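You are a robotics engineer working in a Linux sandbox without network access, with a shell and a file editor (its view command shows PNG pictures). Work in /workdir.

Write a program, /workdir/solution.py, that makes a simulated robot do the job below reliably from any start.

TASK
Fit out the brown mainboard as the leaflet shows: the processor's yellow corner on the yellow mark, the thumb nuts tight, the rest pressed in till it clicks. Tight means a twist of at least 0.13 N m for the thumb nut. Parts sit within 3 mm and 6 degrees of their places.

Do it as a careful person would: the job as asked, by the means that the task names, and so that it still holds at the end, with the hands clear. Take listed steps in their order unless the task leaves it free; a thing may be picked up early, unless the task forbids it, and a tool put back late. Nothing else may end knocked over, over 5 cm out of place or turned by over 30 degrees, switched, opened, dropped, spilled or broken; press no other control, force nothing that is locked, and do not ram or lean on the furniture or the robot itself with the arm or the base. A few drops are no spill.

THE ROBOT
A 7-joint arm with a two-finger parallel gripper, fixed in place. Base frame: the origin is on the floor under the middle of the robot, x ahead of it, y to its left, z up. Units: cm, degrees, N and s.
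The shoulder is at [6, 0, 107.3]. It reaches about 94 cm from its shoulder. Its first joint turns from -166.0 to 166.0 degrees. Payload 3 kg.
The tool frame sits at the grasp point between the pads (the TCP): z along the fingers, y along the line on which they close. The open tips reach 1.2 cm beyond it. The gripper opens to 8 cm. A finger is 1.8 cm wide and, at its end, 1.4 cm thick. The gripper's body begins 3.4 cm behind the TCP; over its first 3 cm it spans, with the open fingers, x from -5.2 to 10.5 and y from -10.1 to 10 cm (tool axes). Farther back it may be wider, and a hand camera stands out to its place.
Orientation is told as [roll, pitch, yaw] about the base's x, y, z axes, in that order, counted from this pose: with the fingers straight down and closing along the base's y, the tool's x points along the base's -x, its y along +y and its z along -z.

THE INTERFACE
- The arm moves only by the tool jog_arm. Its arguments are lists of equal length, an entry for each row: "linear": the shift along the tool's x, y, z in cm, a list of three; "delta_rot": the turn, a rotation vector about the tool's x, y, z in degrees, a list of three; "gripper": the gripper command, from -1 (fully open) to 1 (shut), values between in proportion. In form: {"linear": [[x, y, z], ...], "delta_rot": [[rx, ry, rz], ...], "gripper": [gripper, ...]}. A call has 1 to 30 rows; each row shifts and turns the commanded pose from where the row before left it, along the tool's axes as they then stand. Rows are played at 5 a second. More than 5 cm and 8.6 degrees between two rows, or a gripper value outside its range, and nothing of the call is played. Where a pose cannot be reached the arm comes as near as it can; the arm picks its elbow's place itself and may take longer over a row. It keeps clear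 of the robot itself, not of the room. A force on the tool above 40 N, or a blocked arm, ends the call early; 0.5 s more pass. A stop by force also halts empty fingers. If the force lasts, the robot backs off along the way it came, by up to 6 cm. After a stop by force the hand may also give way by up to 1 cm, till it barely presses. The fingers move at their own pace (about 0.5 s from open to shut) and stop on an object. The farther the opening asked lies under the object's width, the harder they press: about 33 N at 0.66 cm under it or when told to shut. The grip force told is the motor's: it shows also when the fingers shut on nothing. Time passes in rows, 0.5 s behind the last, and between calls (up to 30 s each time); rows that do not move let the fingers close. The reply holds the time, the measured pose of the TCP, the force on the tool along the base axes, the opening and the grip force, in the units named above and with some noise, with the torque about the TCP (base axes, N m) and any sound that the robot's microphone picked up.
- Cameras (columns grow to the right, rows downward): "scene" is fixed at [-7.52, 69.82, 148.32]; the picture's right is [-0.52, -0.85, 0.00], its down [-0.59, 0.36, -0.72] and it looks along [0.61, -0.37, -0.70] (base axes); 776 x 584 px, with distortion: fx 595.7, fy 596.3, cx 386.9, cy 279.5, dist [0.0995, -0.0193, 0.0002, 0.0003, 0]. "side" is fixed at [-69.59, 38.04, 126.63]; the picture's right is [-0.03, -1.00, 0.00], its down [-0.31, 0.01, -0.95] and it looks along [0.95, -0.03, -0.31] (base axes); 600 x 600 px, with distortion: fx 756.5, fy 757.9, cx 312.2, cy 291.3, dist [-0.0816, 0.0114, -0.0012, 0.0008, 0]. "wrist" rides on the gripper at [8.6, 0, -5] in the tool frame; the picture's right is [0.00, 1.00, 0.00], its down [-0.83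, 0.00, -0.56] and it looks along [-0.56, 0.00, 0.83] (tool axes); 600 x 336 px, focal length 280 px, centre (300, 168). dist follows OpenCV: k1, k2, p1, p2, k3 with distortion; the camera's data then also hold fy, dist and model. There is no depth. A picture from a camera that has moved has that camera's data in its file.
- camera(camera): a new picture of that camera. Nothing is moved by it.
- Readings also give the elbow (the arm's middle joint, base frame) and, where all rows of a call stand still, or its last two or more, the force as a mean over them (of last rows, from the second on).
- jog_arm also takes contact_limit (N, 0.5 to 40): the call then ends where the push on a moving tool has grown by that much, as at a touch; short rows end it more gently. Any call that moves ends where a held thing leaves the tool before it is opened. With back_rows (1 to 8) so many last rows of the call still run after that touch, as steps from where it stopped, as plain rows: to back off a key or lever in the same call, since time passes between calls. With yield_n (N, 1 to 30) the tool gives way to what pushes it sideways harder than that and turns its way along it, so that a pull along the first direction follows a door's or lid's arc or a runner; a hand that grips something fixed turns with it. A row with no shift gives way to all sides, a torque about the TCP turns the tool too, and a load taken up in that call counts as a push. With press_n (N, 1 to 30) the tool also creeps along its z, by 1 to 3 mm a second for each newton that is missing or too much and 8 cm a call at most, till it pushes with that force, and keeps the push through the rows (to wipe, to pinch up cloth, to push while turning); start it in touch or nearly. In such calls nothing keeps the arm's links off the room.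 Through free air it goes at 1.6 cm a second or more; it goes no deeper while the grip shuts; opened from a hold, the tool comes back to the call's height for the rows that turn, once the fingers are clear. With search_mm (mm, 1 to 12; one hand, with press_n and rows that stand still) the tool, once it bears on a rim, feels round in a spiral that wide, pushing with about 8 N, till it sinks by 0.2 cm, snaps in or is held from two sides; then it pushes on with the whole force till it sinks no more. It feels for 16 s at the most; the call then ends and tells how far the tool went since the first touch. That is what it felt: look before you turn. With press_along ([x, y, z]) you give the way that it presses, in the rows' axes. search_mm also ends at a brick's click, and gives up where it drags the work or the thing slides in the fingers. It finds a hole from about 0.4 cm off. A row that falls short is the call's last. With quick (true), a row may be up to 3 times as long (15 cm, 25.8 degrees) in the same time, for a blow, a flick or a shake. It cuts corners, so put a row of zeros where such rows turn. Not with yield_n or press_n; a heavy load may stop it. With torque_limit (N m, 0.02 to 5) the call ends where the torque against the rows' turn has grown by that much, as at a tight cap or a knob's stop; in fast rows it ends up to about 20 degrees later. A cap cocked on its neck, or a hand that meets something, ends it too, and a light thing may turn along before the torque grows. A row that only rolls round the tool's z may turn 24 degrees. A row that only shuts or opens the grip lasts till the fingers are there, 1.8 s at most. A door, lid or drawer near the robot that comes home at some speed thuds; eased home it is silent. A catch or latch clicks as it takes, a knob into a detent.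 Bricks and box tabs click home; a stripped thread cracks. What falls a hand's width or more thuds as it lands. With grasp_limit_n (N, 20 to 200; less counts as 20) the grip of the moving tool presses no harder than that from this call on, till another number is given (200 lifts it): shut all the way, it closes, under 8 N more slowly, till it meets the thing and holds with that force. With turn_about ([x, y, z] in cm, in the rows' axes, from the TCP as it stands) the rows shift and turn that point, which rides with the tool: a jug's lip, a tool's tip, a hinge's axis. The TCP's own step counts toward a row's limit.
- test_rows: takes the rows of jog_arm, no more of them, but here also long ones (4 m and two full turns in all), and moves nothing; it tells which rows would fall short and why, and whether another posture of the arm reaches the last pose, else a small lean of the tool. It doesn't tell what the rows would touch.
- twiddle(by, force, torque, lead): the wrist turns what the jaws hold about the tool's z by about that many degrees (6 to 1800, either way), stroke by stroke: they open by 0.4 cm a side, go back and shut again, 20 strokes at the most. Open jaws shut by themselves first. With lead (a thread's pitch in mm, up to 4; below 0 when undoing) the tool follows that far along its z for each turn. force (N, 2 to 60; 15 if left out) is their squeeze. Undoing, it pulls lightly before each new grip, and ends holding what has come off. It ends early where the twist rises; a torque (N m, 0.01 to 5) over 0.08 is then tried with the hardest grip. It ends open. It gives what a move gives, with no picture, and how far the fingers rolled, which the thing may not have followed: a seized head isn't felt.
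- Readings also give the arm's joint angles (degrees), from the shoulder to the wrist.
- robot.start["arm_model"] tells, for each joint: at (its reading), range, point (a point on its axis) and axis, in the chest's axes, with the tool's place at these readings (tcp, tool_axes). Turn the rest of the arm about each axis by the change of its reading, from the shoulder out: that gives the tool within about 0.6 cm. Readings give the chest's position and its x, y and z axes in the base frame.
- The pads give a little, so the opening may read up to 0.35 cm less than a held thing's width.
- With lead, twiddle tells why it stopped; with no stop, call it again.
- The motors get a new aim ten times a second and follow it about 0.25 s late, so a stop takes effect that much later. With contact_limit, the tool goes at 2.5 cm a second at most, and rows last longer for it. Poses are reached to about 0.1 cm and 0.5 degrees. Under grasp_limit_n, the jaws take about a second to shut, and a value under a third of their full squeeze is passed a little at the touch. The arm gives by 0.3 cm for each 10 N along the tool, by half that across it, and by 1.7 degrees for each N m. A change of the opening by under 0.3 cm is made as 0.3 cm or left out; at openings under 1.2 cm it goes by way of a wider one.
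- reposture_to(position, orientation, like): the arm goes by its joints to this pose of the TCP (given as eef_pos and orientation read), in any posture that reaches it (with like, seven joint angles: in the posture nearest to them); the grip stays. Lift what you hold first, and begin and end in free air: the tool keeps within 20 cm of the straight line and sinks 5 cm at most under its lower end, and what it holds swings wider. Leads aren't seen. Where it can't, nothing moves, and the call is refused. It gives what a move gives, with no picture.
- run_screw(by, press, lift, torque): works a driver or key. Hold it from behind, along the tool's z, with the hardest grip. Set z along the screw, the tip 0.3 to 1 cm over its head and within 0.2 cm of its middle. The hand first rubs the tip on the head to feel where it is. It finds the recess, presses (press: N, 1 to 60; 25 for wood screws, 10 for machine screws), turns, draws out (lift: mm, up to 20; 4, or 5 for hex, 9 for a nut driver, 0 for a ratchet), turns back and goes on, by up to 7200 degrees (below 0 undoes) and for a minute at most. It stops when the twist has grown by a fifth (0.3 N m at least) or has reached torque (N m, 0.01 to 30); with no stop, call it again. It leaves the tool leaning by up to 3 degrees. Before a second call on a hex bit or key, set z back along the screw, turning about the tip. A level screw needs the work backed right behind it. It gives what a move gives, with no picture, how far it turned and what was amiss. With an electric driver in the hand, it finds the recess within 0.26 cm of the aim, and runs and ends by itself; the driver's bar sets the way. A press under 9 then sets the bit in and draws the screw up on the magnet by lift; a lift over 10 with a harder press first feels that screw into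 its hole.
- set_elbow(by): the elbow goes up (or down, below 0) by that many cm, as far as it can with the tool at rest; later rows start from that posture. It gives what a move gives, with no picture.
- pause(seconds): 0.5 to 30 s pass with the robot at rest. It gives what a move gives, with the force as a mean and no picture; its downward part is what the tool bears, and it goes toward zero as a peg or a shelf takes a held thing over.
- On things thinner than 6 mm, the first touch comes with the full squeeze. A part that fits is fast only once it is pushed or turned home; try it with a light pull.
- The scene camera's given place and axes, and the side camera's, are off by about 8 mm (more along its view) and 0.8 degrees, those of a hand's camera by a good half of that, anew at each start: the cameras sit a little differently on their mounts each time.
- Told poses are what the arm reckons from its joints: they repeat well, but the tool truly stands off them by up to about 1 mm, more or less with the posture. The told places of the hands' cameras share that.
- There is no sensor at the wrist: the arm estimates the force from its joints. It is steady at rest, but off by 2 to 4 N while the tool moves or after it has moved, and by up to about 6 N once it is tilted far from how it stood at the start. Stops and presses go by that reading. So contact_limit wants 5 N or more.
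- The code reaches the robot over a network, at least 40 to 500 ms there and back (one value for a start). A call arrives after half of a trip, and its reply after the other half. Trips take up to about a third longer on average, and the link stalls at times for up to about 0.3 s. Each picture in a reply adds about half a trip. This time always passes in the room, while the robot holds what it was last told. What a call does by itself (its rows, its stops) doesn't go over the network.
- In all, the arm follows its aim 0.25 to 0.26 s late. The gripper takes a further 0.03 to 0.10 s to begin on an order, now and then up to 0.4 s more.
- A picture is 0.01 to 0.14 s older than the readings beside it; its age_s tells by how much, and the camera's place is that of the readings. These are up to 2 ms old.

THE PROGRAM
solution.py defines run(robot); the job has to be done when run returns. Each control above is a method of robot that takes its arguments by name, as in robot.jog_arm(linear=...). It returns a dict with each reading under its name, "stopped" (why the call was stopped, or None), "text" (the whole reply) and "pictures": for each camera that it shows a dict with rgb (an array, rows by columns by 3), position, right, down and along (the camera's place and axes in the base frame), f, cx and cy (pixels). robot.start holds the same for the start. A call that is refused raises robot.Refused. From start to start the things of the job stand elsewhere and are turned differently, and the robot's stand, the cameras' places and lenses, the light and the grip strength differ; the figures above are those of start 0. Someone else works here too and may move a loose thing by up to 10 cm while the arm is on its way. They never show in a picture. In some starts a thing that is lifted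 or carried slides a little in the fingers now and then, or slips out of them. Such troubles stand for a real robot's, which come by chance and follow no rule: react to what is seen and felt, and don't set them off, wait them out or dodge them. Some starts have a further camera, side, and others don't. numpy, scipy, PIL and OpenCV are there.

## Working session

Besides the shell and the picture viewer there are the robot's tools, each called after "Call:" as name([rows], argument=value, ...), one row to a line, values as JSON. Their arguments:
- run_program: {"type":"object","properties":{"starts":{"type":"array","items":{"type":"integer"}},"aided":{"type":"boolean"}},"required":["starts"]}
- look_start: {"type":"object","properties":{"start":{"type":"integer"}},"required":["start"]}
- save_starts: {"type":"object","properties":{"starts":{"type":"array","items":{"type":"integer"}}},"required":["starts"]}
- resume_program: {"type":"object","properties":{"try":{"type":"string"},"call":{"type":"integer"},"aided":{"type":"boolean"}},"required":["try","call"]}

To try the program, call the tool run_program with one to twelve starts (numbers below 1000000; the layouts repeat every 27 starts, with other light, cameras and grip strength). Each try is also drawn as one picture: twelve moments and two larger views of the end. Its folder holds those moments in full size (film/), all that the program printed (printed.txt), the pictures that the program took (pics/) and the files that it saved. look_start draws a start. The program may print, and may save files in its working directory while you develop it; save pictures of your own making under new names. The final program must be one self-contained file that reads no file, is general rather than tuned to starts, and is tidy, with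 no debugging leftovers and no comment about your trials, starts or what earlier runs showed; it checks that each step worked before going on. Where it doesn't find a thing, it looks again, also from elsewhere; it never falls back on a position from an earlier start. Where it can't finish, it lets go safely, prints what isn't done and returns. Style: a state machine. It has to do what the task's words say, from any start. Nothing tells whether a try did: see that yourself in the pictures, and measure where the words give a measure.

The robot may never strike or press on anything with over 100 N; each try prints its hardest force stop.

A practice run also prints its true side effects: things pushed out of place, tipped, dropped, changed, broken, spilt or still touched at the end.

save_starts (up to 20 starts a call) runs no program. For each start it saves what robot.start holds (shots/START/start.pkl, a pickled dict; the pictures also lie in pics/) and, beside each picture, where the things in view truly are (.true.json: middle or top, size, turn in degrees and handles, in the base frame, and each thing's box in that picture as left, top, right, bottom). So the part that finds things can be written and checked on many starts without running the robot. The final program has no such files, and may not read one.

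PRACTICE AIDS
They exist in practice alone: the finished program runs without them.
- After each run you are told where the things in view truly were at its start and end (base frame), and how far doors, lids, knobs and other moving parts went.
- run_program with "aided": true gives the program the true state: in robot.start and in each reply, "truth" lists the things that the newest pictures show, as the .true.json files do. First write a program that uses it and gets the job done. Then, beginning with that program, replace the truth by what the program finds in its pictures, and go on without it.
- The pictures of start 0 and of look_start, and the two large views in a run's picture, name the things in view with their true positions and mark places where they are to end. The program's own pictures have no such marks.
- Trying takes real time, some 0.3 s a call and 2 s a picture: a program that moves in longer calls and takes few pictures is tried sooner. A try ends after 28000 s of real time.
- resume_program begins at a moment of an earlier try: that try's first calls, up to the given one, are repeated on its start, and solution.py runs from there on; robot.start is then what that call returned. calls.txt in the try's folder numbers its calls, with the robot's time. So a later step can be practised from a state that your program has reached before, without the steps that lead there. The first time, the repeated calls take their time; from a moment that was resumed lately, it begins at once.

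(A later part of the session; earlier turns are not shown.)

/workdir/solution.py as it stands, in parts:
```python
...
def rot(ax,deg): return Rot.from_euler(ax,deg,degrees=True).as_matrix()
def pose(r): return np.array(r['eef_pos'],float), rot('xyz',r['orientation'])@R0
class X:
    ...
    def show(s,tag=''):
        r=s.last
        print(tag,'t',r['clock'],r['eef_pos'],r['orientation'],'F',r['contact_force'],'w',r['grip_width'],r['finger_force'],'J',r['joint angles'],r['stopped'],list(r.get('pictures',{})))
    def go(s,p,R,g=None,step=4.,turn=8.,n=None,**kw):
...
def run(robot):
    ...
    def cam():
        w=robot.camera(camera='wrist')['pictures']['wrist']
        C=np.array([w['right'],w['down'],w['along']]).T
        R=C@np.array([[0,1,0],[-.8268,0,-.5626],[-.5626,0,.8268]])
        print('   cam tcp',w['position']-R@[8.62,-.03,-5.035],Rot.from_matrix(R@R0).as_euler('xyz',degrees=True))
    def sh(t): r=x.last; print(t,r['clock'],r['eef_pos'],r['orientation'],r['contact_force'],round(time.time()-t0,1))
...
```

```bash
cd /workdir; df -h . | tail -1; du -sh runs; mkdir -p src; cat > src/a_geom.py <<'E'
"""Fit out the mainboard as its leaflet shows.

Lengths are in cm and angles in degrees. A pose is a 4 x 4 matrix. Unless said otherwise, places are
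in the board's frame: origin in the middle of the board's top face, y towards its ports, z up.
"""
import itertools
from dataclasses import dataclass, field

import cv2
import numpy as np
from scipy.optimize import least_squares
from scipy.spatial.transform import Rotation

cv2.setNumThreads(1)

# ---------------------------------------------------------------------------------------------
# Geometry
# ---------------------------------------------------------------------------------------------

X, Y, Z = np.eye(3)
DOWN = np.diag([-1.0, 1.0, -1.0])       # the tool's axes at orientation [0, 0, 0]


def unit(v):
    return v / np.maximum(np.linalg.norm(v, axis=-1, keepdims=True), 1e-9)


def turn(vector):
    """The rotation matrix (or matrices) of a rotation vector in degrees."""
    return Rotation.from_rotvec(np.asarray(vector, float), degrees=True).as_matrix()


def rotvec(matrix):
    return Rotation.from_matrix(matrix).as_rotvec(degrees=True)


def pose(place=(0, 0, 0), axes=np.eye(3)):
    place, axes = np.asarray(place, float), np.asarray(axes, float)
    out = np.zeros(np.broadcast_shapes(place.shape[:-1], axes.shape[:-2]) + (4, 4))
    out[..., :3, :3], out[..., :3, 3], out[..., 3, 3] = axes, place, 1
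    return out


def inverse(t):
    return np.linalg.inv(t)


def apply(t, points):
    return np.asarray(points, float) @ t[:3, :3].T + t[:3, 3]


def shifted(t, by):
    return pose(t[..., :3, 3] + by, t[..., :3, :3])


def angle_between(a, b):
    return np.degrees(np.arccos(np.clip(np.sum(unit(a) * unit(b), axis=-1), -1, 1)))


def gap(a, b):
    """The distance and the angle between two poses."""
    return np.linalg.norm(a[:3, 3] - b[:3, 3]), np.linalg.norm(rotvec(a[:3, :3].T @ b[:3, :3]))


def swing(a, b):
    """The shortest turn that takes direction a to direction b, as a rotation vector."""
    return unit(np.cross(a, b)) * angle_between(a, b)[..., None]


def heading(v):
    return np.degrees(np.arctan2(v[..., 1], v[..., 0]))


def tool_axes(yaw, tilt=0.0):
    """Fingers down and the camera on the -y side, tilted so as to raise the camera, then turned."""
    return turn(Z * (yaw + 90)) @ turn(Y * tilt) @ DOWN


@dataclass
class Boxes:
    """A set of oriented boxes: their poses and half sizes."""
    poses: np.ndarray
    halves: np.ndarray

    @staticmethod
    def of(spans):
        """From rows of (x0, x1, y0, y1, z0, z1)."""
        spans = np.array(spans, float).reshape(-1, 3, 2)
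        return Boxes(pose(spans.mean(2)), np.abs(spans[..., 1] - spans[..., 0]) / 2)

    def at(self, t):
        """The boxes moved by one pose, or by each of several."""
        moved = (t.reshape(-1, 1, 4, 4) @ self.poses).reshape(-1, 4, 4)
        return Boxes(moved, np.tile(self.halves, (len(moved) // max(len(self.halves), 1), 1)))

    def __add__(self, other):
        return Boxes(np.concatenate([self.poses, other.poses]), np.concatenate([self.halves, other.halves]))

    def corners(self):
        signs = np.array(list(itertools.product((-1, 1), repeat=3)))
        local = self.halves[:, None] * signs
        return (local @ self.poses[:, :3, :3].transpose(0, 2, 1) + self.poses[:, None, :3, 3]).reshape(-1, 3)

    def room(self, other, most=3.0):
        """For each box, its distance to the other boxes by separating axes; below 0 they overlap."""
        out = np.full(len(self.halves), most)
        reach_a, reach_b = ((np.abs(b.poses[:, :3, :3]) @ b.halves[..., None])[..., 0] for b in (self, other))
        apart = np.abs(self.poses[:, None, :3, 3] - other.poses[None, :, :3, 3]) - reach_a[:, None] - reach_b
        i, j = np.nonzero(apart.max(2) < most)
        if len(i):
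            a, b = (t[:, :3, :3].transpose(0, 2, 1) for t in (self.poses[i], other.poses[j]))
            crossed = np.cross(a[:, :, None], b[:, None]).reshape(-1, 9, 3)
            axes = unit(np.concatenate([a, b, crossed], 1))
            between = np.abs(axes @ (self.poses[i, :3, 3] - other.poses[j, :3, 3])[..., None])
            for rows, half in ((a, self.halves[i]), (b, other.halves[j])):
                between = between - np.abs(axes @ rows.transpose(0, 2, 1)) @ half[..., None]
            between = np.where(np.linalg.norm(axes, axis=2) > 0.99, between[..., 0], -np.inf)
            np.minimum.at(out, i, between.max(1))
        return out

E
cat > src/b_arm.py <<'E'

# ---------------------------------------------------------------------------------------------
# The arm
# ---------------------------------------------------------------------------------------------

CAMERA_MOUNT = pose([8.62, 0.0, -5.04], np.array([[0, 1, 0], [-0.8268, 0, -0.5626], [-0.5626, 0, 0.8268]]).T)
FULL_OPENING = 8.0
TIP = 1.2                               # how far the finger tips reach beyond the TCP


def finger_boxes(opening):
    near = opening / 2
    return Boxes.of([(-w, w, side * (near + a), side * (near + b), z0, z1) for side in (1, -1)
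                     for w, a, b, z0, z1 in ((0.9, 0, 1.4, -0.7, TIP), (1.0, 0.8, 2.0, -1.7, -0.7),
                                             (1.1, 1.2, 2.65, -3.4, -1.7))])


HAND_BOXES = Boxes.of([
    (-2.1, 2.1, -10.2, 10.2, -5.5, -3.4), (-2.7, 2.7, -10.2, 10.2, -10.5, -5.5),      # body
    (-5.25, -2.7, -2.5, 2.5, -8.0, -4.1), (2.7, 8.0, -0.7, 0.7, -9.8, -6.4),          # back block, stalk
    (-4.5, 4.5, -9.0, 4.5, -15.0, -10.5), (-5.0, 5.0, -5.0, 5.0, -27.0, -15.0),       # flange, wrist
]) + Boxes.of([(-1.3, 1.3, -1.3, 1.3, -2.4, 0.0)]).at(CAMERA_MOUNT)


class Kinematics:
    """Inverse kinematics from the arm's model, for many poses at once (base frame)."""

    def __init__(self, start):
        model = start["arm_model"]
        chest = pose(start["chest position"], np.array(start["chest axes"]).T)
        self.at = np.array(model["at"], float)
        self.low, self.high = np.array(model["range"], float).T + [[5], [-5]]
        self.low[3] = 36.0              # straighter than this, the elbow gains no reach
        self.points = apply(chest, model["point"])
        self.axes = unit(np.array(model["axis"]) @ chest[:3, :3].T)
        self.tool = chest @ pose(model["tcp"], turn(rotvec(np.array(model["tool_axes"]).T)))
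        self.shoulder = self.points[0]

    def forward(self, joints):
        """The tool's poses, and each joint's point and axis."""
        t = np.tile(np.eye(4), (len(joints), 1, 1))
        points, axes = [], []
        for k, (point, axis) in enumerate(zip(self.points, self.axes)):
            points.append(t[:, :3, :3] @ point + t[:, :3, 3])
            axes.append(t[:, :3, :3] @ axis)
            r = turn((joints[:, k] - self.at[k])[:, None] * axis)
            t = t @ pose(point - r @ point, r)
        return t @ self.tool, np.stack(points, 1), np.stack(axes, 1)

    def solve(self, tools):
        """Joint angles with the elbow up, whether they reach the poses, and the joints' points."""
        azimuth = heading(tools[:, :3, 3] - self.shoulder)
        roll = (azimuth - split_axes(tools[:, :3, :3])[1] + 225) % 360 - 225
        joints = np.tile([0, 30.0, 0, 100, 0, 50, 0], (len(tools), 1))
        joints[:, 0], joints[:, 6] = azimuth, roll
        for step in range(22):
            reached, points, axes = self.forward(joints)
            error = np.c_[tools[:, :3, 3] - reached[:, :3, 3],
                          20 * np.radians(rotvec(tools[:, :3, :3] @ reached[:, :3, :3].transpose(0, 2, 1)))]
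            jacobian = np.concatenate([np.cross(axes, reached[:, None, :3, 3] - points), 20 * axes], 2)
            jacobian = jacobian * np.array([1, 1, 0.5, 1, 1, 1, 1])[:, None]
            square = jacobian.transpose(0, 2, 1) @ jacobian + np.eye(6) * (20.0 if step < 4 else 0.5)
            change = np.degrees(jacobian @ np.linalg.solve(square, error[..., None]))[..., 0]
            change *= [1, 1, 0.5, 1, 1, 1, 1] / np.maximum(1, np.abs(change).max(1, keepdims=True) / 25)
            joints = np.clip(joints + change, self.low, self.high)
        return joints, np.linalg.norm(error, axis=1) < 0.1, points


def split_axes(axes):
    """Tool axes as a lean from straight down (rotation vector) that follows a yaw."""
    lean = swing(np.broadcast_to(-Z, axes[..., 2].shape), axes[..., 2])
    upright = np.swapaxes(turn(lean), -1, -2) @ axes
    return lean, heading(-upright[..., 0])


class Arm:
    """Moves the tool to poses in the board's frame and keeps the latest readings."""

    def __init__(self, robot):
        self.robot = robot
        self.kinematics = Kinematics(robot.start)
        self.frame = np.eye(4)          # the board's frame in the base frame
        self.mount = np.eye(4)          # the true wrist camera in the told one
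        self.bias = np.zeros(3)         # what the TCP's reading lacks against the camera's
        self.opening = FULL_OPENING
        self.reply = robot.start
        self.aim = self.read()          # the commanded pose, base frame
        self.sounds = []

    def read(self):
        axes = Rotation.from_euler("xyz", self.reply["orientation"], degrees=True).as_matrix() @ DOWN
        return pose(np.array(self.reply["eef_pos"]) + self.bias, axes)

    @property
    def tool(self):
        return inverse(self.frame) @ self.read()

    @property
    def target(self):
        return inverse(self.frame) @ self.aim

    @property
    def width(self):
        return self.reply["grip_width"]

    @property
    def force(self):
        return np.array(self.reply["contact_force"]) @ self.frame[:3, :3]

    def call(self, name, **arguments):
        self.reply = getattr(self.robot, name)(**arguments)
        if self.reply.get("sound"):
            self.sounds.append(self.reply["sound"])
        return self.reply

    def solve(self, tools):
        joints, reached, points = self.kinematics.solve(self.frame @ tools.reshape(-1, 4, 4))
        return joints, reached, apply(inverse(self.frame), points)

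    def line(self, start, end, step=4.5, angle=8.0):
        """Poses from start to end, turning the way that the last joint's range allows."""
        ends = np.array([start, end])
        lean, yaw = split_axes(ends[:, :3, :3])
        if gap(start, end)[1] < 20:
            yaw[1] = yaw[0] + (yaw[1] - yaw[0] + 180) % 360 - 180
        else:
            azimuth = heading(ends[:, :3, 3] - apply(inverse(self.frame), self.kinematics.shoulder))
            azimuth[1] = azimuth[0] + (azimuth[1] - azimuth[0] + 180) % 360 - 180
            yaw += 360 * np.round((azimuth - self.solve(ends)[0][:, 6] - yaw) / 360)
        turned = 1.12 * np.hypot(np.linalg.norm(lean[1] - lean[0]), yaw[1] - yaw[0])
        count = max(1, int(np.ceil(max(gap(start, end)[0] / step, turned / angle) - 1e-6)))
        s = np.arange(1, count + 1)[:, None] / count
        axes = turn(lean[0] + s * (lean[1] - lean[0])) @ turn(Z * (yaw[0] + s * (yaw[1] - yaw[0]))) @ DOWN
        return pose(start[:3, 3] + s * (end[:3, 3] - start[:3, 3]), axes)

    def play(self, poses, **options):
        """Runs through the poses, one a row. Returns why the arm stopped early, or None."""
        for first in range(0, len(poses), 30):
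            chunk = self.frame @ np.array(poses[first:first + 30])
            steps = inverse(np.concatenate([self.aim[None], chunk[:-1]])) @ chunk
            command = float(np.clip(1 - 2 * self.opening / FULL_OPENING, -1, 1))
            self.call("jog_arm", linear=steps[:, :3, 3].tolist(), delta_rot=rotvec(steps[:, :3, :3]).tolist(),
                      gripper=[command] * len(chunk), **options)
            self.aim = chunk[-1]
            if self.reply["stopped"]:
                self.aim = self.read()
                return self.reply["stopped"]
        return None

    def move(self, end, step=4.5, angle=8.0, rest=0, **options):
        return self.play(list(self.line(self.target, end, step, angle)) + [end] * rest, **options)

    def set_fingers(self, opening, **options):
        self.opening = opening
        return self.play([self.target], **options)

    def picture(self):
        """The wrist camera's picture; its place also sets the TCP's reading right."""
        data = self.robot.camera(camera="wrist")["pictures"]["wrist"]
        self.bias = (told_pose(data) @ inverse(CAMERA_MOUNT))[:3, 3] - self.reply["eef_pos"]
        return data


def told_pose(data):
    return pose(data["position"], turn(rotvec(np.array([data["right"], data["down"], data["along"]]).T)))

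E
cat > e4.py <<'E'
import pickle,time
def run(robot):
    arm=Arm(robot); shots=[]
    truth=robot.start['truth']; truth=truth['things'] if isinstance(truth,dict) else truth
    if isinstance(truth,dict): truth=sum((v['things'] if isinstance(v,dict) else v for v in truth.values()),[])
    m=sorted([t for t in truth if t['name']=='memory stick'],key=lambda t:t['centre'][0])[0]
    arm.frame=pose([m['centre'][0]-27.0,m['centre'][1]+13.9,74.96],turn(Z*-45))
    obst=Boxes.of([(-60,60,-20,40,-5,-1.56),(-13,13,-12,12,-2,3.2),(-30,-10,-17,17,-2,5.4),(13,46,-17,15,-2,2.4)])+Boxes.of([(-24,20,0,3,0,31)]).at(pose([0,16,-3],turn(X*-27)))
    def look(tag,aim,d,yaw,tilt,free=True):
        c=[(abs(dy)/60+abs(dt)/12+dd/3,yaw+dy,tilt+dt,d+dd) for dy in((0,30,-30,60,-60,90,-90,180) if free else (0,15,-15)) for dt in(0,-10,-20,-30,-40,10) for dd in(0,2,4,7)]
        c.sort()
        T=np.array([pose(aim,tool_axes(y,t)@CAMERA_MOUNT[:3,:3])@pose(-Z*dd)@inverse(CAMERA_MOUNT) for _,y,t,dd in c])
        ok=arm.solve(T)[1]&((HAND_BOXES+finger_boxes(8)).at(T).room(obst).reshape(len(T),-1).min(1)>.8)
        if not ok.any(): print('none',tag); return
        k=np.argmax(ok); T=T[k]
        a=arm.target; h=max(a[2,3],T[2,3],11)
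        a1=a.copy(); a1[2,3]=h; b1=T.copy(); b1[2,3]=h
        path=list(arm.line(a,a1))*(h>a[2,3]+.1)+list(arm.line(a1,b1))+list(arm.line(b1,T))*(h>T[2,3]+.1)+[T]
        st=arm.play(path)
        print(tag,c[k][1:],np.round(gap(T,arm.tool),2),st,arm.reply['joint angles'],arm.solve(T)[0][0].round(),arm.reply['clock'])
        d=dict(arm.picture()); d['tag']=tag; d['reply']={k:v for k,v in arm.reply.items() if k not in('pictures','truth')}; shots.append(d)
    look('cal',[0,0,0],28,0,20,False)
    look('cal',[0,1,0],20,90,15,False)
    look('cal',[0,1,0],20,180,5,False)
    look('cal',[0,0,0],20,0,-22,False)
    look('cal',[0,1,0],20,-90,15,False)
    look('L',[-25,-1,-1.5],26,-90,15); look('L',[-32,-1,-1.5],33,0,20); look('L',[-37,-1,-1.5],26,90,20)
    def near(names):
        for t in truth:
            if t['name'] in names:
                p=apply(inverse(arm.frame),t['centre']); big=t['name'] in('graphics card','memory stick')
                look(t['name'],p,19 if big else 14.5,0,5)
                if 'card' in t['name']: look(t['name'],p,19 if big else 14.5,-90,5)
    near(['graphics card','network card','narrow heat sink','blue drive','square heat sink','coin cell'])
    look('R',[22,-1,-1.5],26,90,15); look('R',[29,-1,-1.5],33,0,20); look('R',[35,-1,-1.5],26,-90,20)
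    near(['processor','finned cooler','orange fan','thumb nut','memory stick'])
    for d in shots: d['rgb']=cv2.imencode('.png',d['rgb'])[1]
    pickle.dump(dict(shots=shots,truth=truth,frame=arm.frame,start=robot.start),open('survey.pkl','wb'))
E
cat src/a_geom.py src/b_arm.py e4.py > solution.py; python3 - <<'E'
exec(open('/workdir/solution.py').read())
import json
st=pickle.load(open('/workdir/shots/0/start.pkl','rb')); st['truth']=json.load(open('/workdir/shots/0/pics/000_scene.true.json'))['things']
class R:
    start=st
    def jog_arm(s,linear,delta_rot,gripper):
        assert np.linalg.norm(linear,axis=1).max()<=5 and np.linalg.norm(delta_rot,axis=1).max()<=8.6
        return st
    def camera(s,camera): return st
import os; os.chdir('/tmp'); t=time.time(); run(R()); print(time.time()-t)
E
python3 -c "
import pickle; print(str(pickle.load(open('/workdir/runs/006_start5/shots.pkl','rb'))[0]['truth'])[:300])"
```

```text
/dev/vda        252G  1.6G   80G   2% /
100M	runs
[{'name': 'processor', 'centre': [56.6, 19.1, 74.4], 'size': [3.8, 4.5, 0.4], 'yaw': -45.0, 'tilt': 0, 'foot_top_z': [74.2, 74.6]}, {'name': 'finned cooler', 'centre': [65.8, 23.3, 75.0], 'size': [9.2, 9.2, 3.2], 'yaw': -45.0, 'tilt': 0, 'foot_top_z': [73.4, 76.6]}, {'name': 'thumb nut', 'centre': [
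Traceback (most recent call last):
  File "<stdin>", line 10, in <module>
  File "<string>", line 308, in run
  File "<string>", line 304, in look
TypeError: can't multiply sequence by non-int of type 'numpy.bool'
```

```bash
cd /workdir; sed -i 's/\*(h>a\[2,3\]+.1)/*int(h>a[2,3]+.1)/; s/\*(h>T\[2,3\]+.1)/*int(h>T[2,3]+.1)/' e4.py; cat src/a_geom.py src/b_arm.py e4.py > solution.py; python3 - <<'E' | cut -c1-60,110-
exec(open('/workdir/solution.py').read())
import json
st=pickle.load(open('/workdir/shots/0/start.pkl','rb')); st['truth']=json.load(open('/workdir/shots/0/pics/000_scene.true.json'))['things']
class R:
    start=st
    def jog_arm(s,linear,delta_rot,gripper):
        assert np.linalg.norm(linear,axis=1).max()<=5 and np.linalg.norm(delta_rot,axis=1).max()<=8.6
        return st
    def camera(s,camera): return st
import os; os.chdir('/tmp'); t=time.time(); run(R()); print(time.time()-t)
E
```

```text
cal (0, 20, 28) [36.1  49.03] None [57.5, -48.7, -31.0, 153.82. -10.] 0.0
cal (90, 15, 20) [ 40.92 135.41] None [57.5, -48.7, -31.0, 1.  43. -85.] 0.0
cal (180, 5, 20) [ 42.38 135.05] None [57.5, -48.7, -31.0, 1    1.   39. -193.] 0.0
cal (0, -22, 20) [35.9  49.84] None [57.5, -48.7, -31.0, 153  3. -33.] 0.0
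cal (-90, 15, 20) [40.95 47.31] None [57.5, -48.7, -31.0, 1564.] 0.0
L (-90, 15, 26) [44.77 47.31] None [57.5, -48.7, -31.0, 153.45.  85.] 0.0
L (0, 20, 33) [44.81 49.03] None [57.5, -48.7, -31.0, 153.9, 0.0
L (90, 20, 26) [ 51.32 135.72] None [57.5, -48.7, -31.0, 153 63. -56.] 0.0
graphics card (0, 5, 19) [43.56 45.26] None [57.5, -48.7, -33.   1.  51.   5.] 0.0
graphics card (-90, 5, 19) [44.93 45.26] None [57.5, -48.7, 105.   6.  44.  91.] 0.0
network card (30, 5, 14.5) [51.28 75.14] None [57.5, -48.7, 111.  -1.  40.  -8.] 0.0
network card (-90, 5, 14.5) [49.73 45.26] None [57.5, -48.7, 119.   8.  29. 103.] 0.0
blue drive (0, 5, 16.5) [58.75 45.26] None [57.5, -48.7, -31. 71.  8.] 0.0
square heat sink (0, 5, 16.5) [51.95 45.26] None [57.5, -48.97.  1. 48. 14.] 0.0
narrow heat sink (0, 5, 14.5) [62.74 45.26] None [57.5, -48.71.  2. 57. 21.] 0.0
coin cell (0, 5, 16.5) [40.8  45.26] None [57.5, -48.7, -31.   1.  37.   8.] 0.0
R (90, 15, 26) [ 44.78 135.41] None [57.5, -48.7, -31.0, 153-15.   47. -109.] 0.0
R (30, 20, 33) [45.58 77.24] None [57.5, -48.7, -31.0, 153.98. -60.] 0.0
R (-90, 10, 26) [50.03 46.04] None [57.5, -48.7, -31.0, 153..] 0.0
processor (0, 5, 14.5) [41.78 45.26] None [57.5, -48.7, -31.  -3.  44. -27.] 0.0
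finned cooler (0, 5, 14.5) [50.38 45.26] None [57.5, -48.7,  63.  -2.  62. -26.] 0.0
thumb nut (0, 5, 14.5) [41.83 45.26] None [57.5, -48.7, -31.  -4.  44. -33.] 0.0
thumb nut (0, 5, 14.5) [46.81 45.26] None [57.5, -48.7, -31.  -4.  49. -39.] 0.0
thumb nut (0, -5, 14.5) [56.53 45.26] None [57.5, -48.7, -31.   3.  65. -36.] 0.0
thumb nut (0, 5, 14.5) [52.71 45.26] None [57.5, -48.7, -31.  -3.  60. -41.] 0.0
orange fan (0, 5, 14.5) [54.18 45.26] None [57.5, -48.7, -31.  -3.  66. -37.] 0.0
memory stick (-30, -5, 19) [54.65 15.81] None [57.5, -48.7,   0. 65. -1.] 0.0
memory stick (0, -15, 19) [57.14 47.31] None [57.5, -48.7, -42.   8.  55. -36.] 0.0
1.2710392475128174
```

Call:
run_program(starts=[0,1,2,3,7,12,13,17,18,22,24,26], aided=true)

```text
start 0: the program ran to its end; ended at 116 s after 56 calls; force stops 0; side effects: none; picture: runs/008_start0/film.png
truly, at the start (base frame, cm): processor middle [67.2, 15.6, 74.4], turned -45.0 degrees; finned cooler middle [77.0, 22.4, 75.0], turned -43.0 degrees; thumb nut middle [68.2, 9.1, 75.3], turned 65.0 degrees; thumb nut middle [73.4, 2.5, 75.3], turned -101.0 degrees; thumb nut middle [86.5, 14.6, 75.3], turned -43.0 degrees; thumb nut middle [80.3, 1.7, 75.3], turned -45.0 degrees; orange fan middle [82.2, 7.8, 74.1], turned -127.0 degrees; memory stick middle [88.2, 21.1, 75.2], turned -45.0 degrees; memory stick middle [91.1, 23.9, 75.2], turned -45.0 degrees; graphics card middle [47.4, 49.9, 76.8], turned -45.0 degrees; network card middle [29.9, 54.2, 74.1], turned 143.0 degrees; blue drive middle [51.8, 62.6, 74.0], turned -136.0 degrees; square heat sink middle [38.7, 57.3, 74.1], turned 46.0 degrees; narrow heat sink middle [33.3, 67.2, 72.7], turned 130.0 degrees; coin cell middle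 [37.8, 44.2, 74.4], turned -45.0 degrees
truly, at the end (base frame, cm): processor middle [67.2, 15.6, 74.4], turned -45.0 degrees; finned cooler middle [77.0, 22.4, 75.0], turned -43.0 degrees; thumb nut middle [68.2, 9.1, 75.3], turned 65.0 degrees; thumb nut middle [73.4, 2.5, 75.3], turned -101.0 degrees; thumb nut middle [86.5, 14.6, 75.3], turned -43.0 degrees; thumb nut middle [80.3, 1.7, 75.3], turned -45.0 degrees; orange fan middle [82.2, 7.8, 74.1], turned -127.0 degrees; memory stick middle [88.2, 21.1, 75.2], turned -45.0 degrees; memory stick middle [91.1, 23.9, 75.2], turned -45.0 degrees; graphics card middle [47.4, 49.9, 76.8], turned -45.0 degrees; network card middle [29.9, 54.2, 74.1], turned 143.0 degrees; blue drive middle [51.8, 62.6, 74.0], turned -136.0 degrees; square heat sink middle [38.7, 57.3, 74.1], turned 46.0 degrees; narrow heat sink middle [33.3, 67.2, 72.7], turned 130.0 degrees; coin cell middle [37.8, 44.2, 74.4], turned -45.0 degrees; computer mouse middle [96.4, 38.6, 74.1], turned -49.0 degrees
rd (0, 5, 19) [0.19 0.1 ] None [75.0, 35.0, -27.9, 102.4, 20.5, 52.8, -7.5] [ 50.  31.   0. 103.   1.  51.   5.] 42.6
graphics card (-90, 5, 19) [0.11 0.36] None [85.6, 39.1, -39.9, 103.0, 38.4, 51.2, 71.9] [ 49.  31.   1. 105.   6.  44.  91.] 47.0
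network card (30, 5, 14.5) [0.12 0.14] None [84.4, 35.6, -18.4, 110.7, 15.3, 41.1, -18.3] [ 67.  34.  -0. 111.  -1.  40.  -8.] 52.5
network card (-90, 5, 14.5) [0.15 0.2 ] None [99.3, 36.9, -34.5, 116.9, 43.0, 37.4, 79.8] [ 63.  30.   2. 119.   8.  29. 103.] 58.5
blue drive (0, 5, 16.5) [0.18 0.14] None [62.7, 68.1, -19.4, 47.6, 19.9, 71.9, 2.1] [54. 67.  0. 48.  1. 71.  8.] 63.4
square heat sink (0, 5, 16.5) [0.08 0.25] None [80.1, 42.8, -23.2, 96.0, 22.4, 50.9, 1.7] [60. 40.  0. 97.  1. 48. 14.] 66.4
narrow heat sink (0, 5, 14.5) [0.15 0.22] None [80.6, 59.0, -20.0, 70.2, 22.6, 59.3, 11.6] [67. 57.  0. 71.  2. 57. 21.] 69.3
coin cell (0, 5, 16.5) [0.15 0.25] None [81.5, 27.0, -26.9, 123.8, 21.1, 38.8, -5.6] [ 54.  24.   0. 124.   1.  37.   8.] 72.8
R (90, 15, 26) [0.21 0.27] None [35.3, 41.8, -23.9, 87.9, 3.3, 46.0, -119.0] [  19.   39.   -3.   88.  -15.   47. -109.] 77.5
R (30, 20, 33) [0.14 0.34] None [28.2, 59.2, -32.7, 45.9, 9.5, 88.0, -67.9] [ 15.  56.  -3.  46. -15.  88. -60.] 81.5
R (-90, 10, 26) [7.15 6.73] None [7.5, 64.0, -1.9, 30.1, 7.9, 91.9, 44.9] [ 6. 65.  1. 39.  7. 83. 51.] 86.6
processor (0, 5, 14.5) [6.96 6.67] None [7.1, 29.4, 7.6, 106.5, -10.5, 47.7, -30.4] [ 16.  38.  -1. 102.  -3.  44. -27.] 91.6
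finned cooler (0, 5, 14.5) [7.   6.77] None [12.9, 48.1, 8.0, 72.9, -11.0, 63.0, -27.8] [ 19.  59.  -0.  63.  -2.  62. -26.] 94.6
thumb nut (0, 5, 14.5) [7.11 6.67] None [2.1, 29.0, 6.6, 105.5, -10.0, 48.7, -36.7] [ 10.  37.  -1. 103.  -4.  44. -33.] 97.5
thumb nut (0, 5, 14.5) [7.1  6.67] None [-1.6, 37.4, 5.2, 90.9, -9.5, 54.4, -43.2] [  4.  43.  -1.  91.  -4.  49. -39.] 100.0
thumb nut (0, -5, 14.5) [7.21 6.61] None [5.8, 62.9, 8.7, 47.1, -5.7, 65.6, -40.0] [  9.  73.   1.  38.   3.  65. -36.] 103.0
thumb nut (0, 5, 14.5) [7.2  6.51] None [-0.5, 52.1, 4.9, 64.6, -9.1, 65.9, -44.9] [  3.  57.  -1.  66.  -3.  60. -41.] 105.9
orange fan (0, 5, 14.5) [7.18 6.51] None [4.3, 58.5, 5.3, 55.0, -9.3, 69.6, -40.7] [  7.  66.  -1.  52.  -3.  66. -37.] 108.7
memory stick (-30, -5, 19) [7.12 6.64] None [12.7, 56.5, 3.7, 53.8, -3.6, 63.9, -5.6] [14. 69.  0. 42.  0. 65. -1.] 112.0
memory stick (0, -15, 19) [7.13 6.58] None [6.3, 59.1, 12.6, 53.4, -2.8, 55.5, -38.6] [ 12.  70.   2.  42.   8.  55. -36.] 115.2

start 1: the program ran to its end; ended at 116 s after 56 calls; force stops 0; side effects: none; picture: runs/008_start1/film.png
truly, at the start (base frame, cm): processor middle [63.6, 12.0, 74.4], turned -45.0 degrees; finned cooler middle [72.8, 16.3, 75.0], turned -45.0 degrees; thumb nut middle [68.0, 4.5, 75.3], turned -54.0 degrees; thumb nut middle [82.0, 28.0, 75.3], turned -102.0 degrees; thumb nut middle [71.3, -0.4, 75.3], turned -166.0 degrees; thumb nut middle [80.0, -3.1, 75.3], turned -55.0 degrees; orange fan middle [80.9, 6.4, 74.1], turned -18.0 degrees; memory stick middle [84.7, 17.5, 75.2], turned -45.0 degrees; memory stick middle [87.5, 20.4, 75.2], turned -45.0 degrees; graphics card middle [49.3, 52.0, 75.6], turned -33.0 degrees; network card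 middle [40.1, 65.3, 74.1], turned 163.0 degrees; blue drive middle [24.0, 54.2, 74.0], turned -130.0 degrees; square heat sink middle [27.9, 57.4, 74.1], turned -122.0 degrees; narrow heat sink middle [47.8, 56.3, 74.4], turned 169.0 degrees; coin cell middle [34.3, 40.7, 74.4], turned -45.0 degrees
truly, at the end (base frame, cm): processor middle [63.6, 12.0, 74.4], turned -45.0 degrees; finned cooler middle [72.8, 16.3, 75.0], turned -45.0 degrees; thumb nut middle [68.0, 4.5, 75.3], turned -54.0 degrees; thumb nut middle [82.0, 28.0, 75.3], turned -102.0 degrees; thumb nut middle [71.3, -0.4, 75.3], turned -166.0 degrees; thumb nut middle [80.0, -3.1, 75.3], turned -55.0 degrees; orange fan middle [80.9, 6.4, 74.1], turned -18.0 degrees; memory stick middle [84.7, 17.5, 75.2], turned -45.0 degrees; memory stick middle [87.5, 20.4, 75.2], turned -45.0 degrees; graphics card middle [49.3, 52.0, 75.6], turned -33.0 degrees; network card middle [40.1, 65.3, 74.1], turned 163.0 degrees; blue drive middle [24.0, 54.2, 74.0], turned -130.0 degrees; square heat sink middle [27.9, 57.4, 74.1], turned -122.0 degrees; narrow heat sink middle [47.8, 56.3, 74.4], turned 169.0 degrees; coin cell middle [34.3, 40.7, 74.4], turned -45.0 degrees; computer mouse middle [92.8, 35.1, 74.1], turned -49.0 degrees
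37.6
graphics card (0, 5, 19) [0.12 0.34] None [34.3, 38.6, 18.6, 95.3, -14.2, 53.5, 13.5] [50. 37.  0. 95.  0. 53.  5.] 42.2
graphics card (-90, 5, 19) [0.12 0.14] None [46.2, 36.6, 4.6, 97.5, 3.1, 45.6, 92.9] [49. 37.  1. 97.  6. 46. 91.] 46.5
network card (0, 5, 14.5) [0.15 0.  ] None [50.6, 59.5, 17.7, 66.0, -15.9, 61.7, 23.7] [62. 58.  0. 66.  1. 61. 16.] 51.2
network card (-90, 5, 14.5) [0.12 0.1 ] None [56.1, 51.3, 6.1, 80.4, 0.0, 47.1, 104.9] [ 60.  51.   1.  80.   5.  47. 102.] 56.3
blue drive (0, 5, 14.5) [0.13 0.22] None [48.6, 33.3, 22.2, 116.3, -16.3, 38.2, 36.1] [ 70.  31.   1. 117.   3.  37.  23.] 61.5
square heat sink (0, 5, 14.5) [0.09 0.22] None [48.5, 38.7, 21.1, 105.9, -16.5, 43.2, 33.2] [ 68.  36.   1. 106.   2.  42.  21.] 64.3
narrow heat sink (0, 5, 16.5) [0.16 0.14] None [39.4, 48.1, 17.7, 83.8, -15.1, 55.4, 16.1] [53. 47.  0. 84.  1. 55.  8.] 67.7
coin cell (0, 5, 16.5) [0.22 0.17] None [32.2, 19.5, 21.6, 134.6, -11.8, 32.6, 18.0] [ 55.  18.   0. 134.   1.  32.   9.] 70.8
R (90, 15, 26) [0.19 0.28] None [0.9, 32.9, 14.6, 99.4, -29.9, 44.5, -101.6] [  17.   32.   -3.  100.  -17.   41. -109.] 75.6
R (0, 20, 33) [0.18 0.2 ] None [9.2, 47.7, 2.1, 58.5, -12.4, 90.8, -32.5] [ 11.  48.  -2.  58. -10.  90. -33.] 80.6
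R (-120, 20, 26) [0.15 0.1 ] None [2.5, 53.8, -4.5, 59.7, 24.0, 73.7, 66.4] [-2. 54.  3. 60. 18. 73. 69.] 86.3
processor (0, 5, 14.5) [0.18 0.24] None [6.6, 32.8, 6.2, 112.8, -9.6, 39.4, -25.4] [ 13.  32.  -1. 113.  -4.  39. -29.] 92.2
finned cooler (0, 5, 14.5) [0.12 0.29] None [9.3, 46.8, 6.6, 85.9, -9.2, 52.5, -25.1] [ 15.  46.  -1.  86.  -3.  52. -29.] 95.1
thumb nut (0, 5, 14.5) [0.19 0.24] None [0.5, 35.7, 5.1, 105.6, -9.0, 43.2, -33.5] [  6.  36.  -1. 106.  -4.  43. -37.] 97.8
thumb nut (0, -5, 14.5) [0.08 0.2 ] None [15.3, 67.9, 8.9, 48.7, -6.8, 59.4, -23.4] [ 20.  67.   0.  49.   2.  59. -26.] 101.2
thumb nut (0, 5, 14.5) [0.17 0.17] None [-3.2, 40.2, 4.6, 97.6, -8.9, 46.4, -38.3] [  2.  40.  -1.  98.  -4.  46. -41.] 104.7
thumb nut (0, 5, 14.5) [0.16 0.17] None [-3.9, 56.2, 4.2, 68.0, -8.2, 59.8, -42.2] [ -1.  56.  -1.  68.  -4.  59. -44.] 107.3
orange fan (0, 5, 14.5) [0.18 0.15] None [3.0, 60.9, 5.0, 61.1, -8.4, 62.3, -35.2] [  6.  61.  -1.  61.  -3.  62. -37.] 110.2
memory stick (0, 5, 21) [0.15 0.1 ] None [10.1, 67.8, 5.7, 38.2, -8.1, 78.4, -30.6] [ 13.  68.  -0.  38.  -2.  78. -32.] 112.7
memory stick (0, -5, 19) [0.2 0.1] None [8.6, 67.4, 8.4, 44.4, -5.6, 64.3, -31.2] [ 12.  67.   1.  44.   2.  65. -34.] 115.0

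start 2: the program ran to its end; ended at 93 s after 56 calls; force stops 0; side effects: none; picture: runs/008_start2/film.png
truly, at the start (base frame, cm): processor middle [53.0, 15.6, 74.4], turned -45.0 degrees; finned cooler middle [62.2, 19.8, 75.0], turned -45.0 degrees; thumb nut middle [53.9, 8.0, 75.3], turned 165.0 degrees; thumb nut middle [65.8, 26.4, 75.3], turned -114.0 degrees; thumb nut middle [62.2, 0.9, 75.3], turned 16.0 degrees; thumb nut middle [76.5, 9.4, 75.3], turned 110.0 degrees; orange fan middle [67.2, 10.6, 74.1], turned -167.0 degrees; memory stick middle [74.1, 21.1, 75.2], turned -45.0 degrees; memory stick middle [76.9, 23.9, 75.2], turned -45.0 degrees; graphics card middle [33.3, 50.0, 76.8], turned -45.0 degrees; network card middle [25.6, 49.5, 74.1], turned -48.0 degrees; blue drive middle [32.9, 67.0, 74.0], turned 9.0 degrees; square heat sink middle [16.5, 60.7, 74.1], turned -100.0 degrees; narrow heat sink middle [19.0, 67.9, 72.7], turned 103.0 degrees; coin cell middle [23.7, 44.2, 74.4], turned -45.0 degrees; laptop battery middle [79.2, -11.3, 72.8], turned -44.0 degrees
truly, at the end (base frame, cm): processor middle [53.0, 15.6, 74.4], turned -45.0 degrees; finned cooler middle [62.2, 19.8, 75.0], turned -45.0 degrees; thumb nut middle [53.9, 8.0, 75.3], turned 165.0 degrees; thumb nut middle [65.8, 26.4, 75.3], turned -114.0 degrees; thumb nut middle [62.2, 0.9, 75.3], turned 16.0 degrees; thumb nut middle [76.5, 9.4, 75.3], turned 110.0 degrees; orange fan middle [67.2, 10.6, 74.1], turned -167.0 degrees; memory stick middle [74.1, 21.1, 75.2], turned -45.0 degrees; memory stick middle [76.9, 23.9, 75.2], turned -45.0 degrees; graphics card middle [33.3, 50.0, 76.8], turned -45.0 degrees; network card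 middle [25.6, 49.5, 74.1], turned -48.0 degrees; blue drive middle [32.9, 67.0, 74.0], turned 9.0 degrees; square heat sink middle [16.5, 60.7, 74.1], turned -100.0 degrees; narrow heat sink middle [19.0, 67.9, 72.7], turned 103.0 degrees; coin cell middle [23.7, 44.2, 74.4], turned -45.0 degrees; computer mouse middle [82.2, 38.6, 74.1], turned -49.0 degrees
card (0, 5, 19) [0.17 0.18] None [36.2, 22.5, 25.6, 121.6, -12.0, 43.6, 24.5] [ 61.  20.   0. 122.   2.  43.  15.] 36.3
graphics card (-90, 5, 19) [0.21 0.1 ] None [49.1, 20.6, 12.6, 123.9, 1.0, 34.6, 105.1] [ 60.  20.   1. 123.   8.  35. 101.] 39.9
network card (0, 5, 16.5) [0.23 0.1 ] None [42.5, 25.3, 24.6, 127.0, -14.8, 35.4, 32.8] [ 67.  23.   1. 127.   3.  35.  20.] 43.9
network card (-90, 5, 16.5) [0.21 0.25] None [54.7, 21.9, 12.4, 132.2, -0.2, 24.6, 111.2] [ 66.  21.   2. 132.   9.  25. 105.] 47.9
blue drive (0, 5, 16.5) [0.26 0.34] None [51.7, 53.6, 22.3, 76.3, -18.8, 58.8, 32.0] [67. 51.  0. 77.  2. 57. 22.] 51.9
square heat sink (0, 5, 14.5) [0.27 0.34] None [56.0, 39.8, 24.6, 105.9, -19.1, 43.2, 45.8] [ 78.  36.   1. 106.   4.  41.  31.] 54.3
narrow heat sink (0, 5, 14.5) [0.23 0.34] None [60.4, 52.5, 22.5, 84.0, -19.4, 52.2, 43.3] [78. 49.  1. 84.  3. 50. 31.] 56.5
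coin cell (0, 5, 16.5) [0.22 0.34] None [38.0, 18.3, 27.9, 138.4, -13.3, 31.0, 32.0] [ 67.  16.   1. 139.   4.  30.  20.] 59.3
R (90, 15, 26) [0.07 0.22] None [4.9, 19.4, 14.6, 120.5, -30.8, 38.0, -92.5] [ 23.  19.  -4. 121. -22.  35. -99.] 63.4
R (0, 20, 33) [0.07 0.22] None [9.9, 26.3, 6.0, 93.9, -12.7, 78.0, -24.5] [ 16.  26.  -2.  94.  -9.  77. -27.] 67.6
R (-90, 20, 26) [0.06 0.22] None [6.1, 36.7, -2.1, 88.0, 17.2, 69.5, 41.3] [ 2. 37.  2. 88. 15. 69. 43.] 71.8
processor (0, 5, 14.5) [0.12 0.22] None [11.4, 21.8, 7.1, 132.7, -10.0, 30.6, -18.0] [ 20.  22.  -1. 133.  -4.  30. -22.] 76.0
finned cooler (0, 5, 14.5) [0.06 0.22] None [13.0, 33.3, 7.5, 110.7, -9.8, 41.3, -17.9] [ 21.  33.  -1. 111.  -3.  41. -23.] 78.2
thumb nut (0, 5, 14.5) [0.1  0.14] None [4.7, 19.1, 5.4, 135.2, -9.5, 30.3, -26.7] [ 11.  19.  -1. 135.  -5.  30. -30.] 80.5
thumb nut (0, 5, 14.5) [0.09 0.22] None [16.9, 41.4, 8.7, 95.5, -10.3, 48.7, -14.0] [ 25.  41.  -0.  96.  -2.  48. -19.] 82.8
thumb nut (0, 5, 14.5) [0.13 0.14] None [-2.1, 27.8, 4.2, 119.9, -9.3, 36.4, -35.6] [  3.  28.  -1. 120.  -5.  36. -39.] 85.5
thumb nut (0, 5, 14.5) [0.05 0.22] None [4.6, 50.5, 5.5, 78.4, -9.0, 55.6, -31.4] [  9.  50.  -1.  79.  -3.  55. -34.] 87.7
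orange fan (0, 5, 14.5) [0.12 0.22] None [5.3, 37.4, 5.9, 104.8, -9.9, 42.5, -27.3] [ 12.  37.  -1. 105.  -4.  42. -31.] 89.9
memory stick (0, 5, 19) [0.13 0.22] None [11.4, 44.0, 7.6, 84.2, -9.3, 56.9, -22.5] [ 18.  44.  -0.  84.  -2.  56. -26.] 91.8
memory stick (0, 5, 19) [0.08 0.22] None [13.6, 51.4, 7.6, 71.0, -9.3, 62.8, -21.7] [ 19.  51.  -0.  71.  -2.  62. -25.] 93.0

start 3: the program ran to its end; ended at 96 s after 56 calls; force stops 0; side effects: none; picture: runs/008_start3/film.png
truly, at the start (base frame, cm): processor middle [53.0, 22.6, 74.4], turned -45.0 degrees; finned cooler middle [62.2, 26.9, 75.0], turned -45.0 degrees; thumb nut middle [60.6, 8.7, 75.3], turned 53.0 degrees; thumb nut middle [44.3, 23.8, 75.3], turned 172.0 degrees; thumb nut middle [67.0, 14.8, 75.3], turned -126.0 degrees; thumb nut middle [84.8, 23.8, 75.3], turned 97.0 degrees; orange fan middle [70.2, 21.3, 74.1], turned -45.0 degrees; memory stick middle [74.1, 28.1, 75.2], turned -45.0 degrees; memory stick middle [76.9, 31.0, 75.2], turned -45.0 degrees; graphics card middle [33.3, 57.0, 76.8], turned -45.0 degrees; network card middle [35.1, 69.9, 74.1], turned -148.0 degrees; blue drive middle [11.5, 61.2, 74.0], turned 42.0 degrees; square heat sink middle [26.1, 67.0, 74.1], turned 24.0 degrees; narrow heat sink middle [21.8, 57.9, 74.4], turned -62.0 degrees; coin cell middle [23.7, 51.3, 74.4], turned -45.0 degrees; brown mainboard middle [47.0, 42.1, 75.7], turned -45.0 degrees
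truly, at the end (base frame, cm): processor middle [53.0, 22.6, 74.4], turned -45.0 degrees; finned cooler middle [62.2, 26.9, 75.0], turned -45.0 degrees; thumb nut middle [60.6, 8.7, 75.3], turned 53.0 degrees; thumb nut middle [44.3, 23.8, 75.3], turned 172.0 degrees; thumb nut middle [67.0, 14.8, 75.3], turned -126.0 degrees; thumb nut middle [84.8, 23.8, 75.3], turned 97.0 degrees; orange fan middle [70.2, 21.3, 74.1], turned -45.0 degrees; memory stick middle [74.1, 28.1, 75.2], turned -45.0 degrees; memory stick middle [76.9, 31.0, 75.2], turned -45.0 degrees; graphics card middle [33.3, 57.0, 76.8], turned -45.0 degrees; network card middle [35.1, 69.9, 74.1], turned -148.0 degrees; blue drive middle [11.5, 61.2, 74.0], turned 42.0 degrees; square heat sink middle [26.1, 67.0, 74.1], turned 24.0 degrees; narrow heat sink middle [21.8, 57.9, 74.4], turned -62.0 degrees; coin cell middle [23.7, 51.3, 74.4], turned -45.0 degrees; computer mouse middle [82.2, 45.7, 74.1], turned -49.0 degrees
ics card (0, 5, 19) [0.27 0.14] None [55.1, 29.3, 10.0, 107.6, -4.5, 48.2, 22.2] [ 64.  29.   0. 107.   2.  49.  18.] 36.9
graphics card (-90, 5, 19) [0.17 0.25] None [67.6, 28.7, -3.1, 109.5, 9.2, 40.5, 103.1] [ 63.  29.   1. 109.   6.  40. 105.] 40.6
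network card (0, 5, 16.5) [0.3 0.2] None [60.5, 59.8, 10.8, 61.3, -8.5, 64.4, 25.4] [67. 59.  0. 61.  2. 64. 21.] 44.8
network card (-90, 5, 16.5) [0.22 0.22] None [67.8, 54.0, -1.9, 72.5, 8.0, 52.1, 106.9] [ 66.  54.   1.  72.   5.  52. 108.] 48.9
blue drive (0, 5, 14.5) [0.21 0.2 ] None [70.5, 37.3, 13.9, 107.1, -8.5, 41.0, 43.6] [ 83.  36.   1. 107.   4.  41.  35.] 53.3
square heat sink (0, 5, 16.5) [0.23 0.2 ] None [63.3, 47.1, 12.0, 85.0, -8.3, 53.4, 32.1] [72. 46.  0. 85.  2. 53. 26.] 55.8
narrow heat sink (0, 5, 16.5) [0.25 0.2 ] None [61.0, 31.8, 13.7, 112.5, -7.6, 41.2, 33.9] [ 74.  31.   1. 112.   3.  41.  27.] 57.9
coin cell (0, 5, 16.5) [0.26 0.2 ] None [56.3, 24.4, 13.9, 125.3, -6.6, 35.7, 29.7] [ 70.  24.   1. 125.   3.  36.  23.] 59.9
R (90, 15, 26) [0.24 0.16] None [22.6, 22.4, 3.1, 114.7, -24.3, 40.4, -91.3] [ 29.  23.  -4. 115. -20.  40. -94.] 64.2
R (0, 20, 33) [0.17 0.22] None [24.8, 30.2, -5.3, 87.5, -5.9, 80.8, -23.4] [ 22.  30.  -1.  88.  -8.  81. -22.] 68.5
R (-90, 20, 26) [0.14 0.2 ] None [20.4, 39.3, -13.4, 84.7, 25.8, 71.3, 42.5] [ 8. 38.  3. 86. 16. 69. 48.] 72.8
processor (0, 5, 14.5) [0.19 0.1 ] None [30.7, 24.6, -4.3, 127.4, 0.3, 32.8, -18.6] [ 27.  25.  -0. 127.  -3.  33. -16.] 77.2
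finned cooler (0, 5, 14.5) [0.22 0.  ] None [29.1, 36.7, -3.2, 104.2, 0.4, 43.9, -18.9] [ 27.  37.  -0. 104.  -2.  44. -17.] 79.5
thumb nut (0, 5, 14.5) [0.18 0.1 ] None [18.3, 27.0, -8.1, 121.6, 1.5, 35.7, -35.3] [ 11.  27.  -1. 121.  -4.  36. -31.] 82.0
thumb nut (0, 5, 14.5) [0.22 0.1 ] None [33.1, 15.2, -0.8, 141.6, -2.1, 28.0, -10.8] [ 33.  15.  -0. 141.  -2.  28. -11.] 84.5
thumb nut (0, 5, 14.5) [0.19 0.  ] None [20.1, 36.9, -6.1, 103.4, 1.6, 44.2, -31.1] [ 15.  37.  -1. 103.  -3.  44. -28.] 87.2
thumb nut (0, -5, 16.5) [0.23 0.  ] None [16.6, 66.8, -1.8, 47.7, 4.7, 61.3, -31.1] [ 16.  67.   0.  47.   2.  61. -30.] 89.6
orange fan (0, 5, 14.5) [0.21 0.14] None [23.4, 45.7, -5.3, 89.2, 2.1, 49.8, -26.7] [ 20.  46.  -0.  89.  -2.  50. -24.] 92.0
memory stick (0, 5, 19) [0.18 0.14] None [25.6, 48.4, -4.3, 75.9, 1.5, 60.5, -23.1] [ 23.  48.  -0.  76.  -2.  60. -22.] 93.9
memory stick (0, 5, 19) [0.26 0.22] None [25.8, 57.9, -3.8, 58.9, 1.5, 68.1, -21.8] [ 24.  58.  -0.  58.  -2.  68. -21.] 95.2

start 7: the program ran to its end; ended at 101 s after 56 calls; force stops 0; side effects: none; picture: runs/008_start7/film.png
truly, at the start (base frame, cm): processor middle [63.6, 19.1, 74.4], turned -45.0 degrees; finned cooler middle [72.8, 23.3, 75.0], turned -45.0 degrees; thumb nut middle [75.0, 5.1, 75.3], turned 92.0 degrees; thumb nut middle [69.6, 6.8, 75.3], turned -59.0 degrees; thumb nut middle [74.0, 12.0, 75.3], turned 103.0 degrees; thumb nut middle [52.1, 22.8, 75.3], turned -99.0 degrees; orange fan middle [81.6, 18.0, 74.1], turned 64.0 degrees; memory stick middle [84.7, 24.6, 75.2], turned -45.0 degrees; memory stick middle [87.5, 27.4, 75.2], turned -45.0 degrees; graphics card middle [46.0, 57.6, 75.4], turned 135.0 degrees; network card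 middle [23.0, 59.1, 74.1], turned -53.0 degrees; blue drive middle [33.0, 69.5, 74.0], turned 138.0 degrees; square heat sink middle [26.6, 63.9, 74.1], turned 139.0 degrees; narrow heat sink middle [39.2, 74.9, 74.4], turned 55.0 degrees; coin cell middle [34.3, 47.7, 74.4], turned -45.0 degrees; brown mainboard middle [57.6, 38.5, 75.7], turned -45.0 degrees
truly, at the end (base frame, cm): processor middle [63.6, 19.1, 74.4], turned -45.0 degrees; finned cooler middle [72.8, 23.3, 75.0], turned -45.0 degrees; thumb nut middle [75.0, 5.1, 75.3], turned 92.0 degrees; thumb nut middle [69.6, 6.8, 75.3], turned -59.0 degrees; thumb nut middle [74.0, 12.0, 75.3], turned 103.0 degrees; thumb nut middle [52.1, 22.8, 75.3], turned -99.0 degrees; orange fan middle [81.6, 18.0, 74.1], turned 64.0 degrees; memory stick middle [84.7, 24.6, 75.2], turned -45.0 degrees; memory stick middle [87.5, 27.4, 75.2], turned -45.0 degrees; graphics card middle [46.0, 57.6, 75.4], turned 135.0 degrees; network card middle [23.0, 59.1, 74.1], turned -53.0 degrees; blue drive middle [33.0, 69.5, 74.0], turned 138.0 degrees; square heat sink middle [26.6, 63.9, 74.1], turned 139.0 degrees; narrow heat sink middle [39.2, 74.9, 74.4], turned 55.0 degrees; coin cell middle [34.3, 47.7, 74.4], turned -45.0 degrees; computer mouse middle [92.8, 42.1, 74.1], turned -49.0 degrees
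. -54.] 33.2
graphics card (0, 5, 19) [0.11 0.15] None [54.4, 41.3, 1.1, 88.1, 0.0, 55.5, 10.2] [55. 41.  0. 88.  1. 56. 10.] 37.4
graphics card (-90, 5, 19) [0.11 0.22] None [66.1, 41.7, -13.2, 89.9, 18.0, 49.6, 89.6] [54. 41.  1. 90.  6. 48. 96.] 41.1
network card (0, 5, 14.5) [0.12 0.22] None [69.9, 36.5, 3.5, 106.3, 0.2, 41.7, 27.7] [ 72.  36.   1. 106.   3.  42.  26.] 45.3
network card (-90, 5, 14.5) [0.16 0.22] None [81.8, 33.1, -8.9, 114.9, 18.1, 31.2, 104.2] [ 71.  33.   2. 115.   7.  30. 111.] 49.8
blue drive (0, 5, 14.5) [0.11 0.1 ] None [65.4, 60.5, 4.4, 62.0, -2.1, 62.4, 23.8] [68. 60.  0. 62.  2. 62. 22.] 54.4
square heat sink (0, 5, 14.5) [0.16 0.1 ] None [67.9, 44.8, 4.0, 90.8, -0.8, 49.0, 26.5] [71. 45.  0. 91.  2. 49. 25.] 56.7
narrow heat sink (0, -5, 14.5) [0.15 0.24] None [65.8, 73.9, 1.7, 38.4, -3.9, 63.3, 22.8] [67. 74. -0. 38. -2. 63. 22.] 59.5
coin cell (0, 5, 16.5) [0.16 0.14] None [56.5, 25.1, 2.7, 122.5, 0.0, 37.3, 14.1] [ 59.  25.   0. 122.   2.  37.  13.] 62.8
R (90, 15, 26) [0.2 0.2] None [20.8, 35.2, -1.4, 94.2, -18.2, 45.7, -103.1] [  22.   35.   -3.   94.  -17.   45. -104.] 67.1
R (0, 20, 33) [0.14 0.14] None [22.2, 54.5, -13.6, 47.6, 0.4, 95.9, -32.3] [ 16.  54.  -1.  46.  -9.  97. -29.] 71.6
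R (-120, 20, 26) [0.14 0.22] None [16.1, 55.8, -19.1, 58.6, 36.7, 74.8, 67.2] [ 3. 55.  3. 59. 18. 71. 74.] 76.8
processor (0, 5, 14.5) [0.09 0.14] None [27.5, 35.4, -8.7, 108.3, 4.6, 41.4, -28.3] [ 20.  35.  -1. 108.  -3.  41. -24.] 82.1
finned cooler (0, 5, 14.5) [0.19 0.14] None [26.6, 50.6, -8.8, 79.1, 5.8, 55.5, -27.7] [ 20.  50.  -0.  79.  -2.  55. -24.] 84.5
thumb nut (0, 5, 14.5) [0.12 0.14] None [13.4, 46.9, -9.9, 85.9, 5.3, 51.8, -42.1] [  6.  47.  -1.  86.  -3.  52. -37.] 87.1
thumb nut (0, 5, 14.5) [0.14 0.14] None [17.4, 38.7, -11.1, 101.1, 5.6, 45.1, -40.6] [  8.  38.  -1. 101.  -4.  45. -35.] 89.0
thumb nut (0, 5, 14.5) [0.14 0.14] None [18.6, 46.8, -9.4, 85.8, 5.2, 52.2, -36.4] [ 12.  47.  -1.  86.  -3.  52. -32.] 90.9
thumb nut (0, 5, 14.5) [0.09 0.1 ] None [34.8, 22.6, -7.4, 128.9, 2.7, 33.5, -19.4] [ 27.  23.  -0. 129.  -2.  33. -16.] 93.7
orange fan (0, 5, 14.5) [0.07 0.18] None [17.4, 73.1, -7.5, 38.6, 5.0, 73.0, -31.7] [ 15.  73.  -0.  38.  -2.  73. -30.] 97.0
memory stick (0, -5, 19) [0.08 0.14] None [18.7, 60.2, -4.8, 57.2, 7.7, 58.6, -32.3] [ 16.  60.   0.  57.   2.  58. -30.] 99.2
memory stick (0, -15, 19) [0.1  0.22] None [16.8, 59.7, -1.3, 61.7, 11.5, 46.2, -35.8] [ 15.  60.   2.  62.   8.  46. -34.] 101.1

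start 12: the program ran to its end; ended at 110 s after 56 calls; force stops 0; side effects: none; picture: runs/008_start12/film.png
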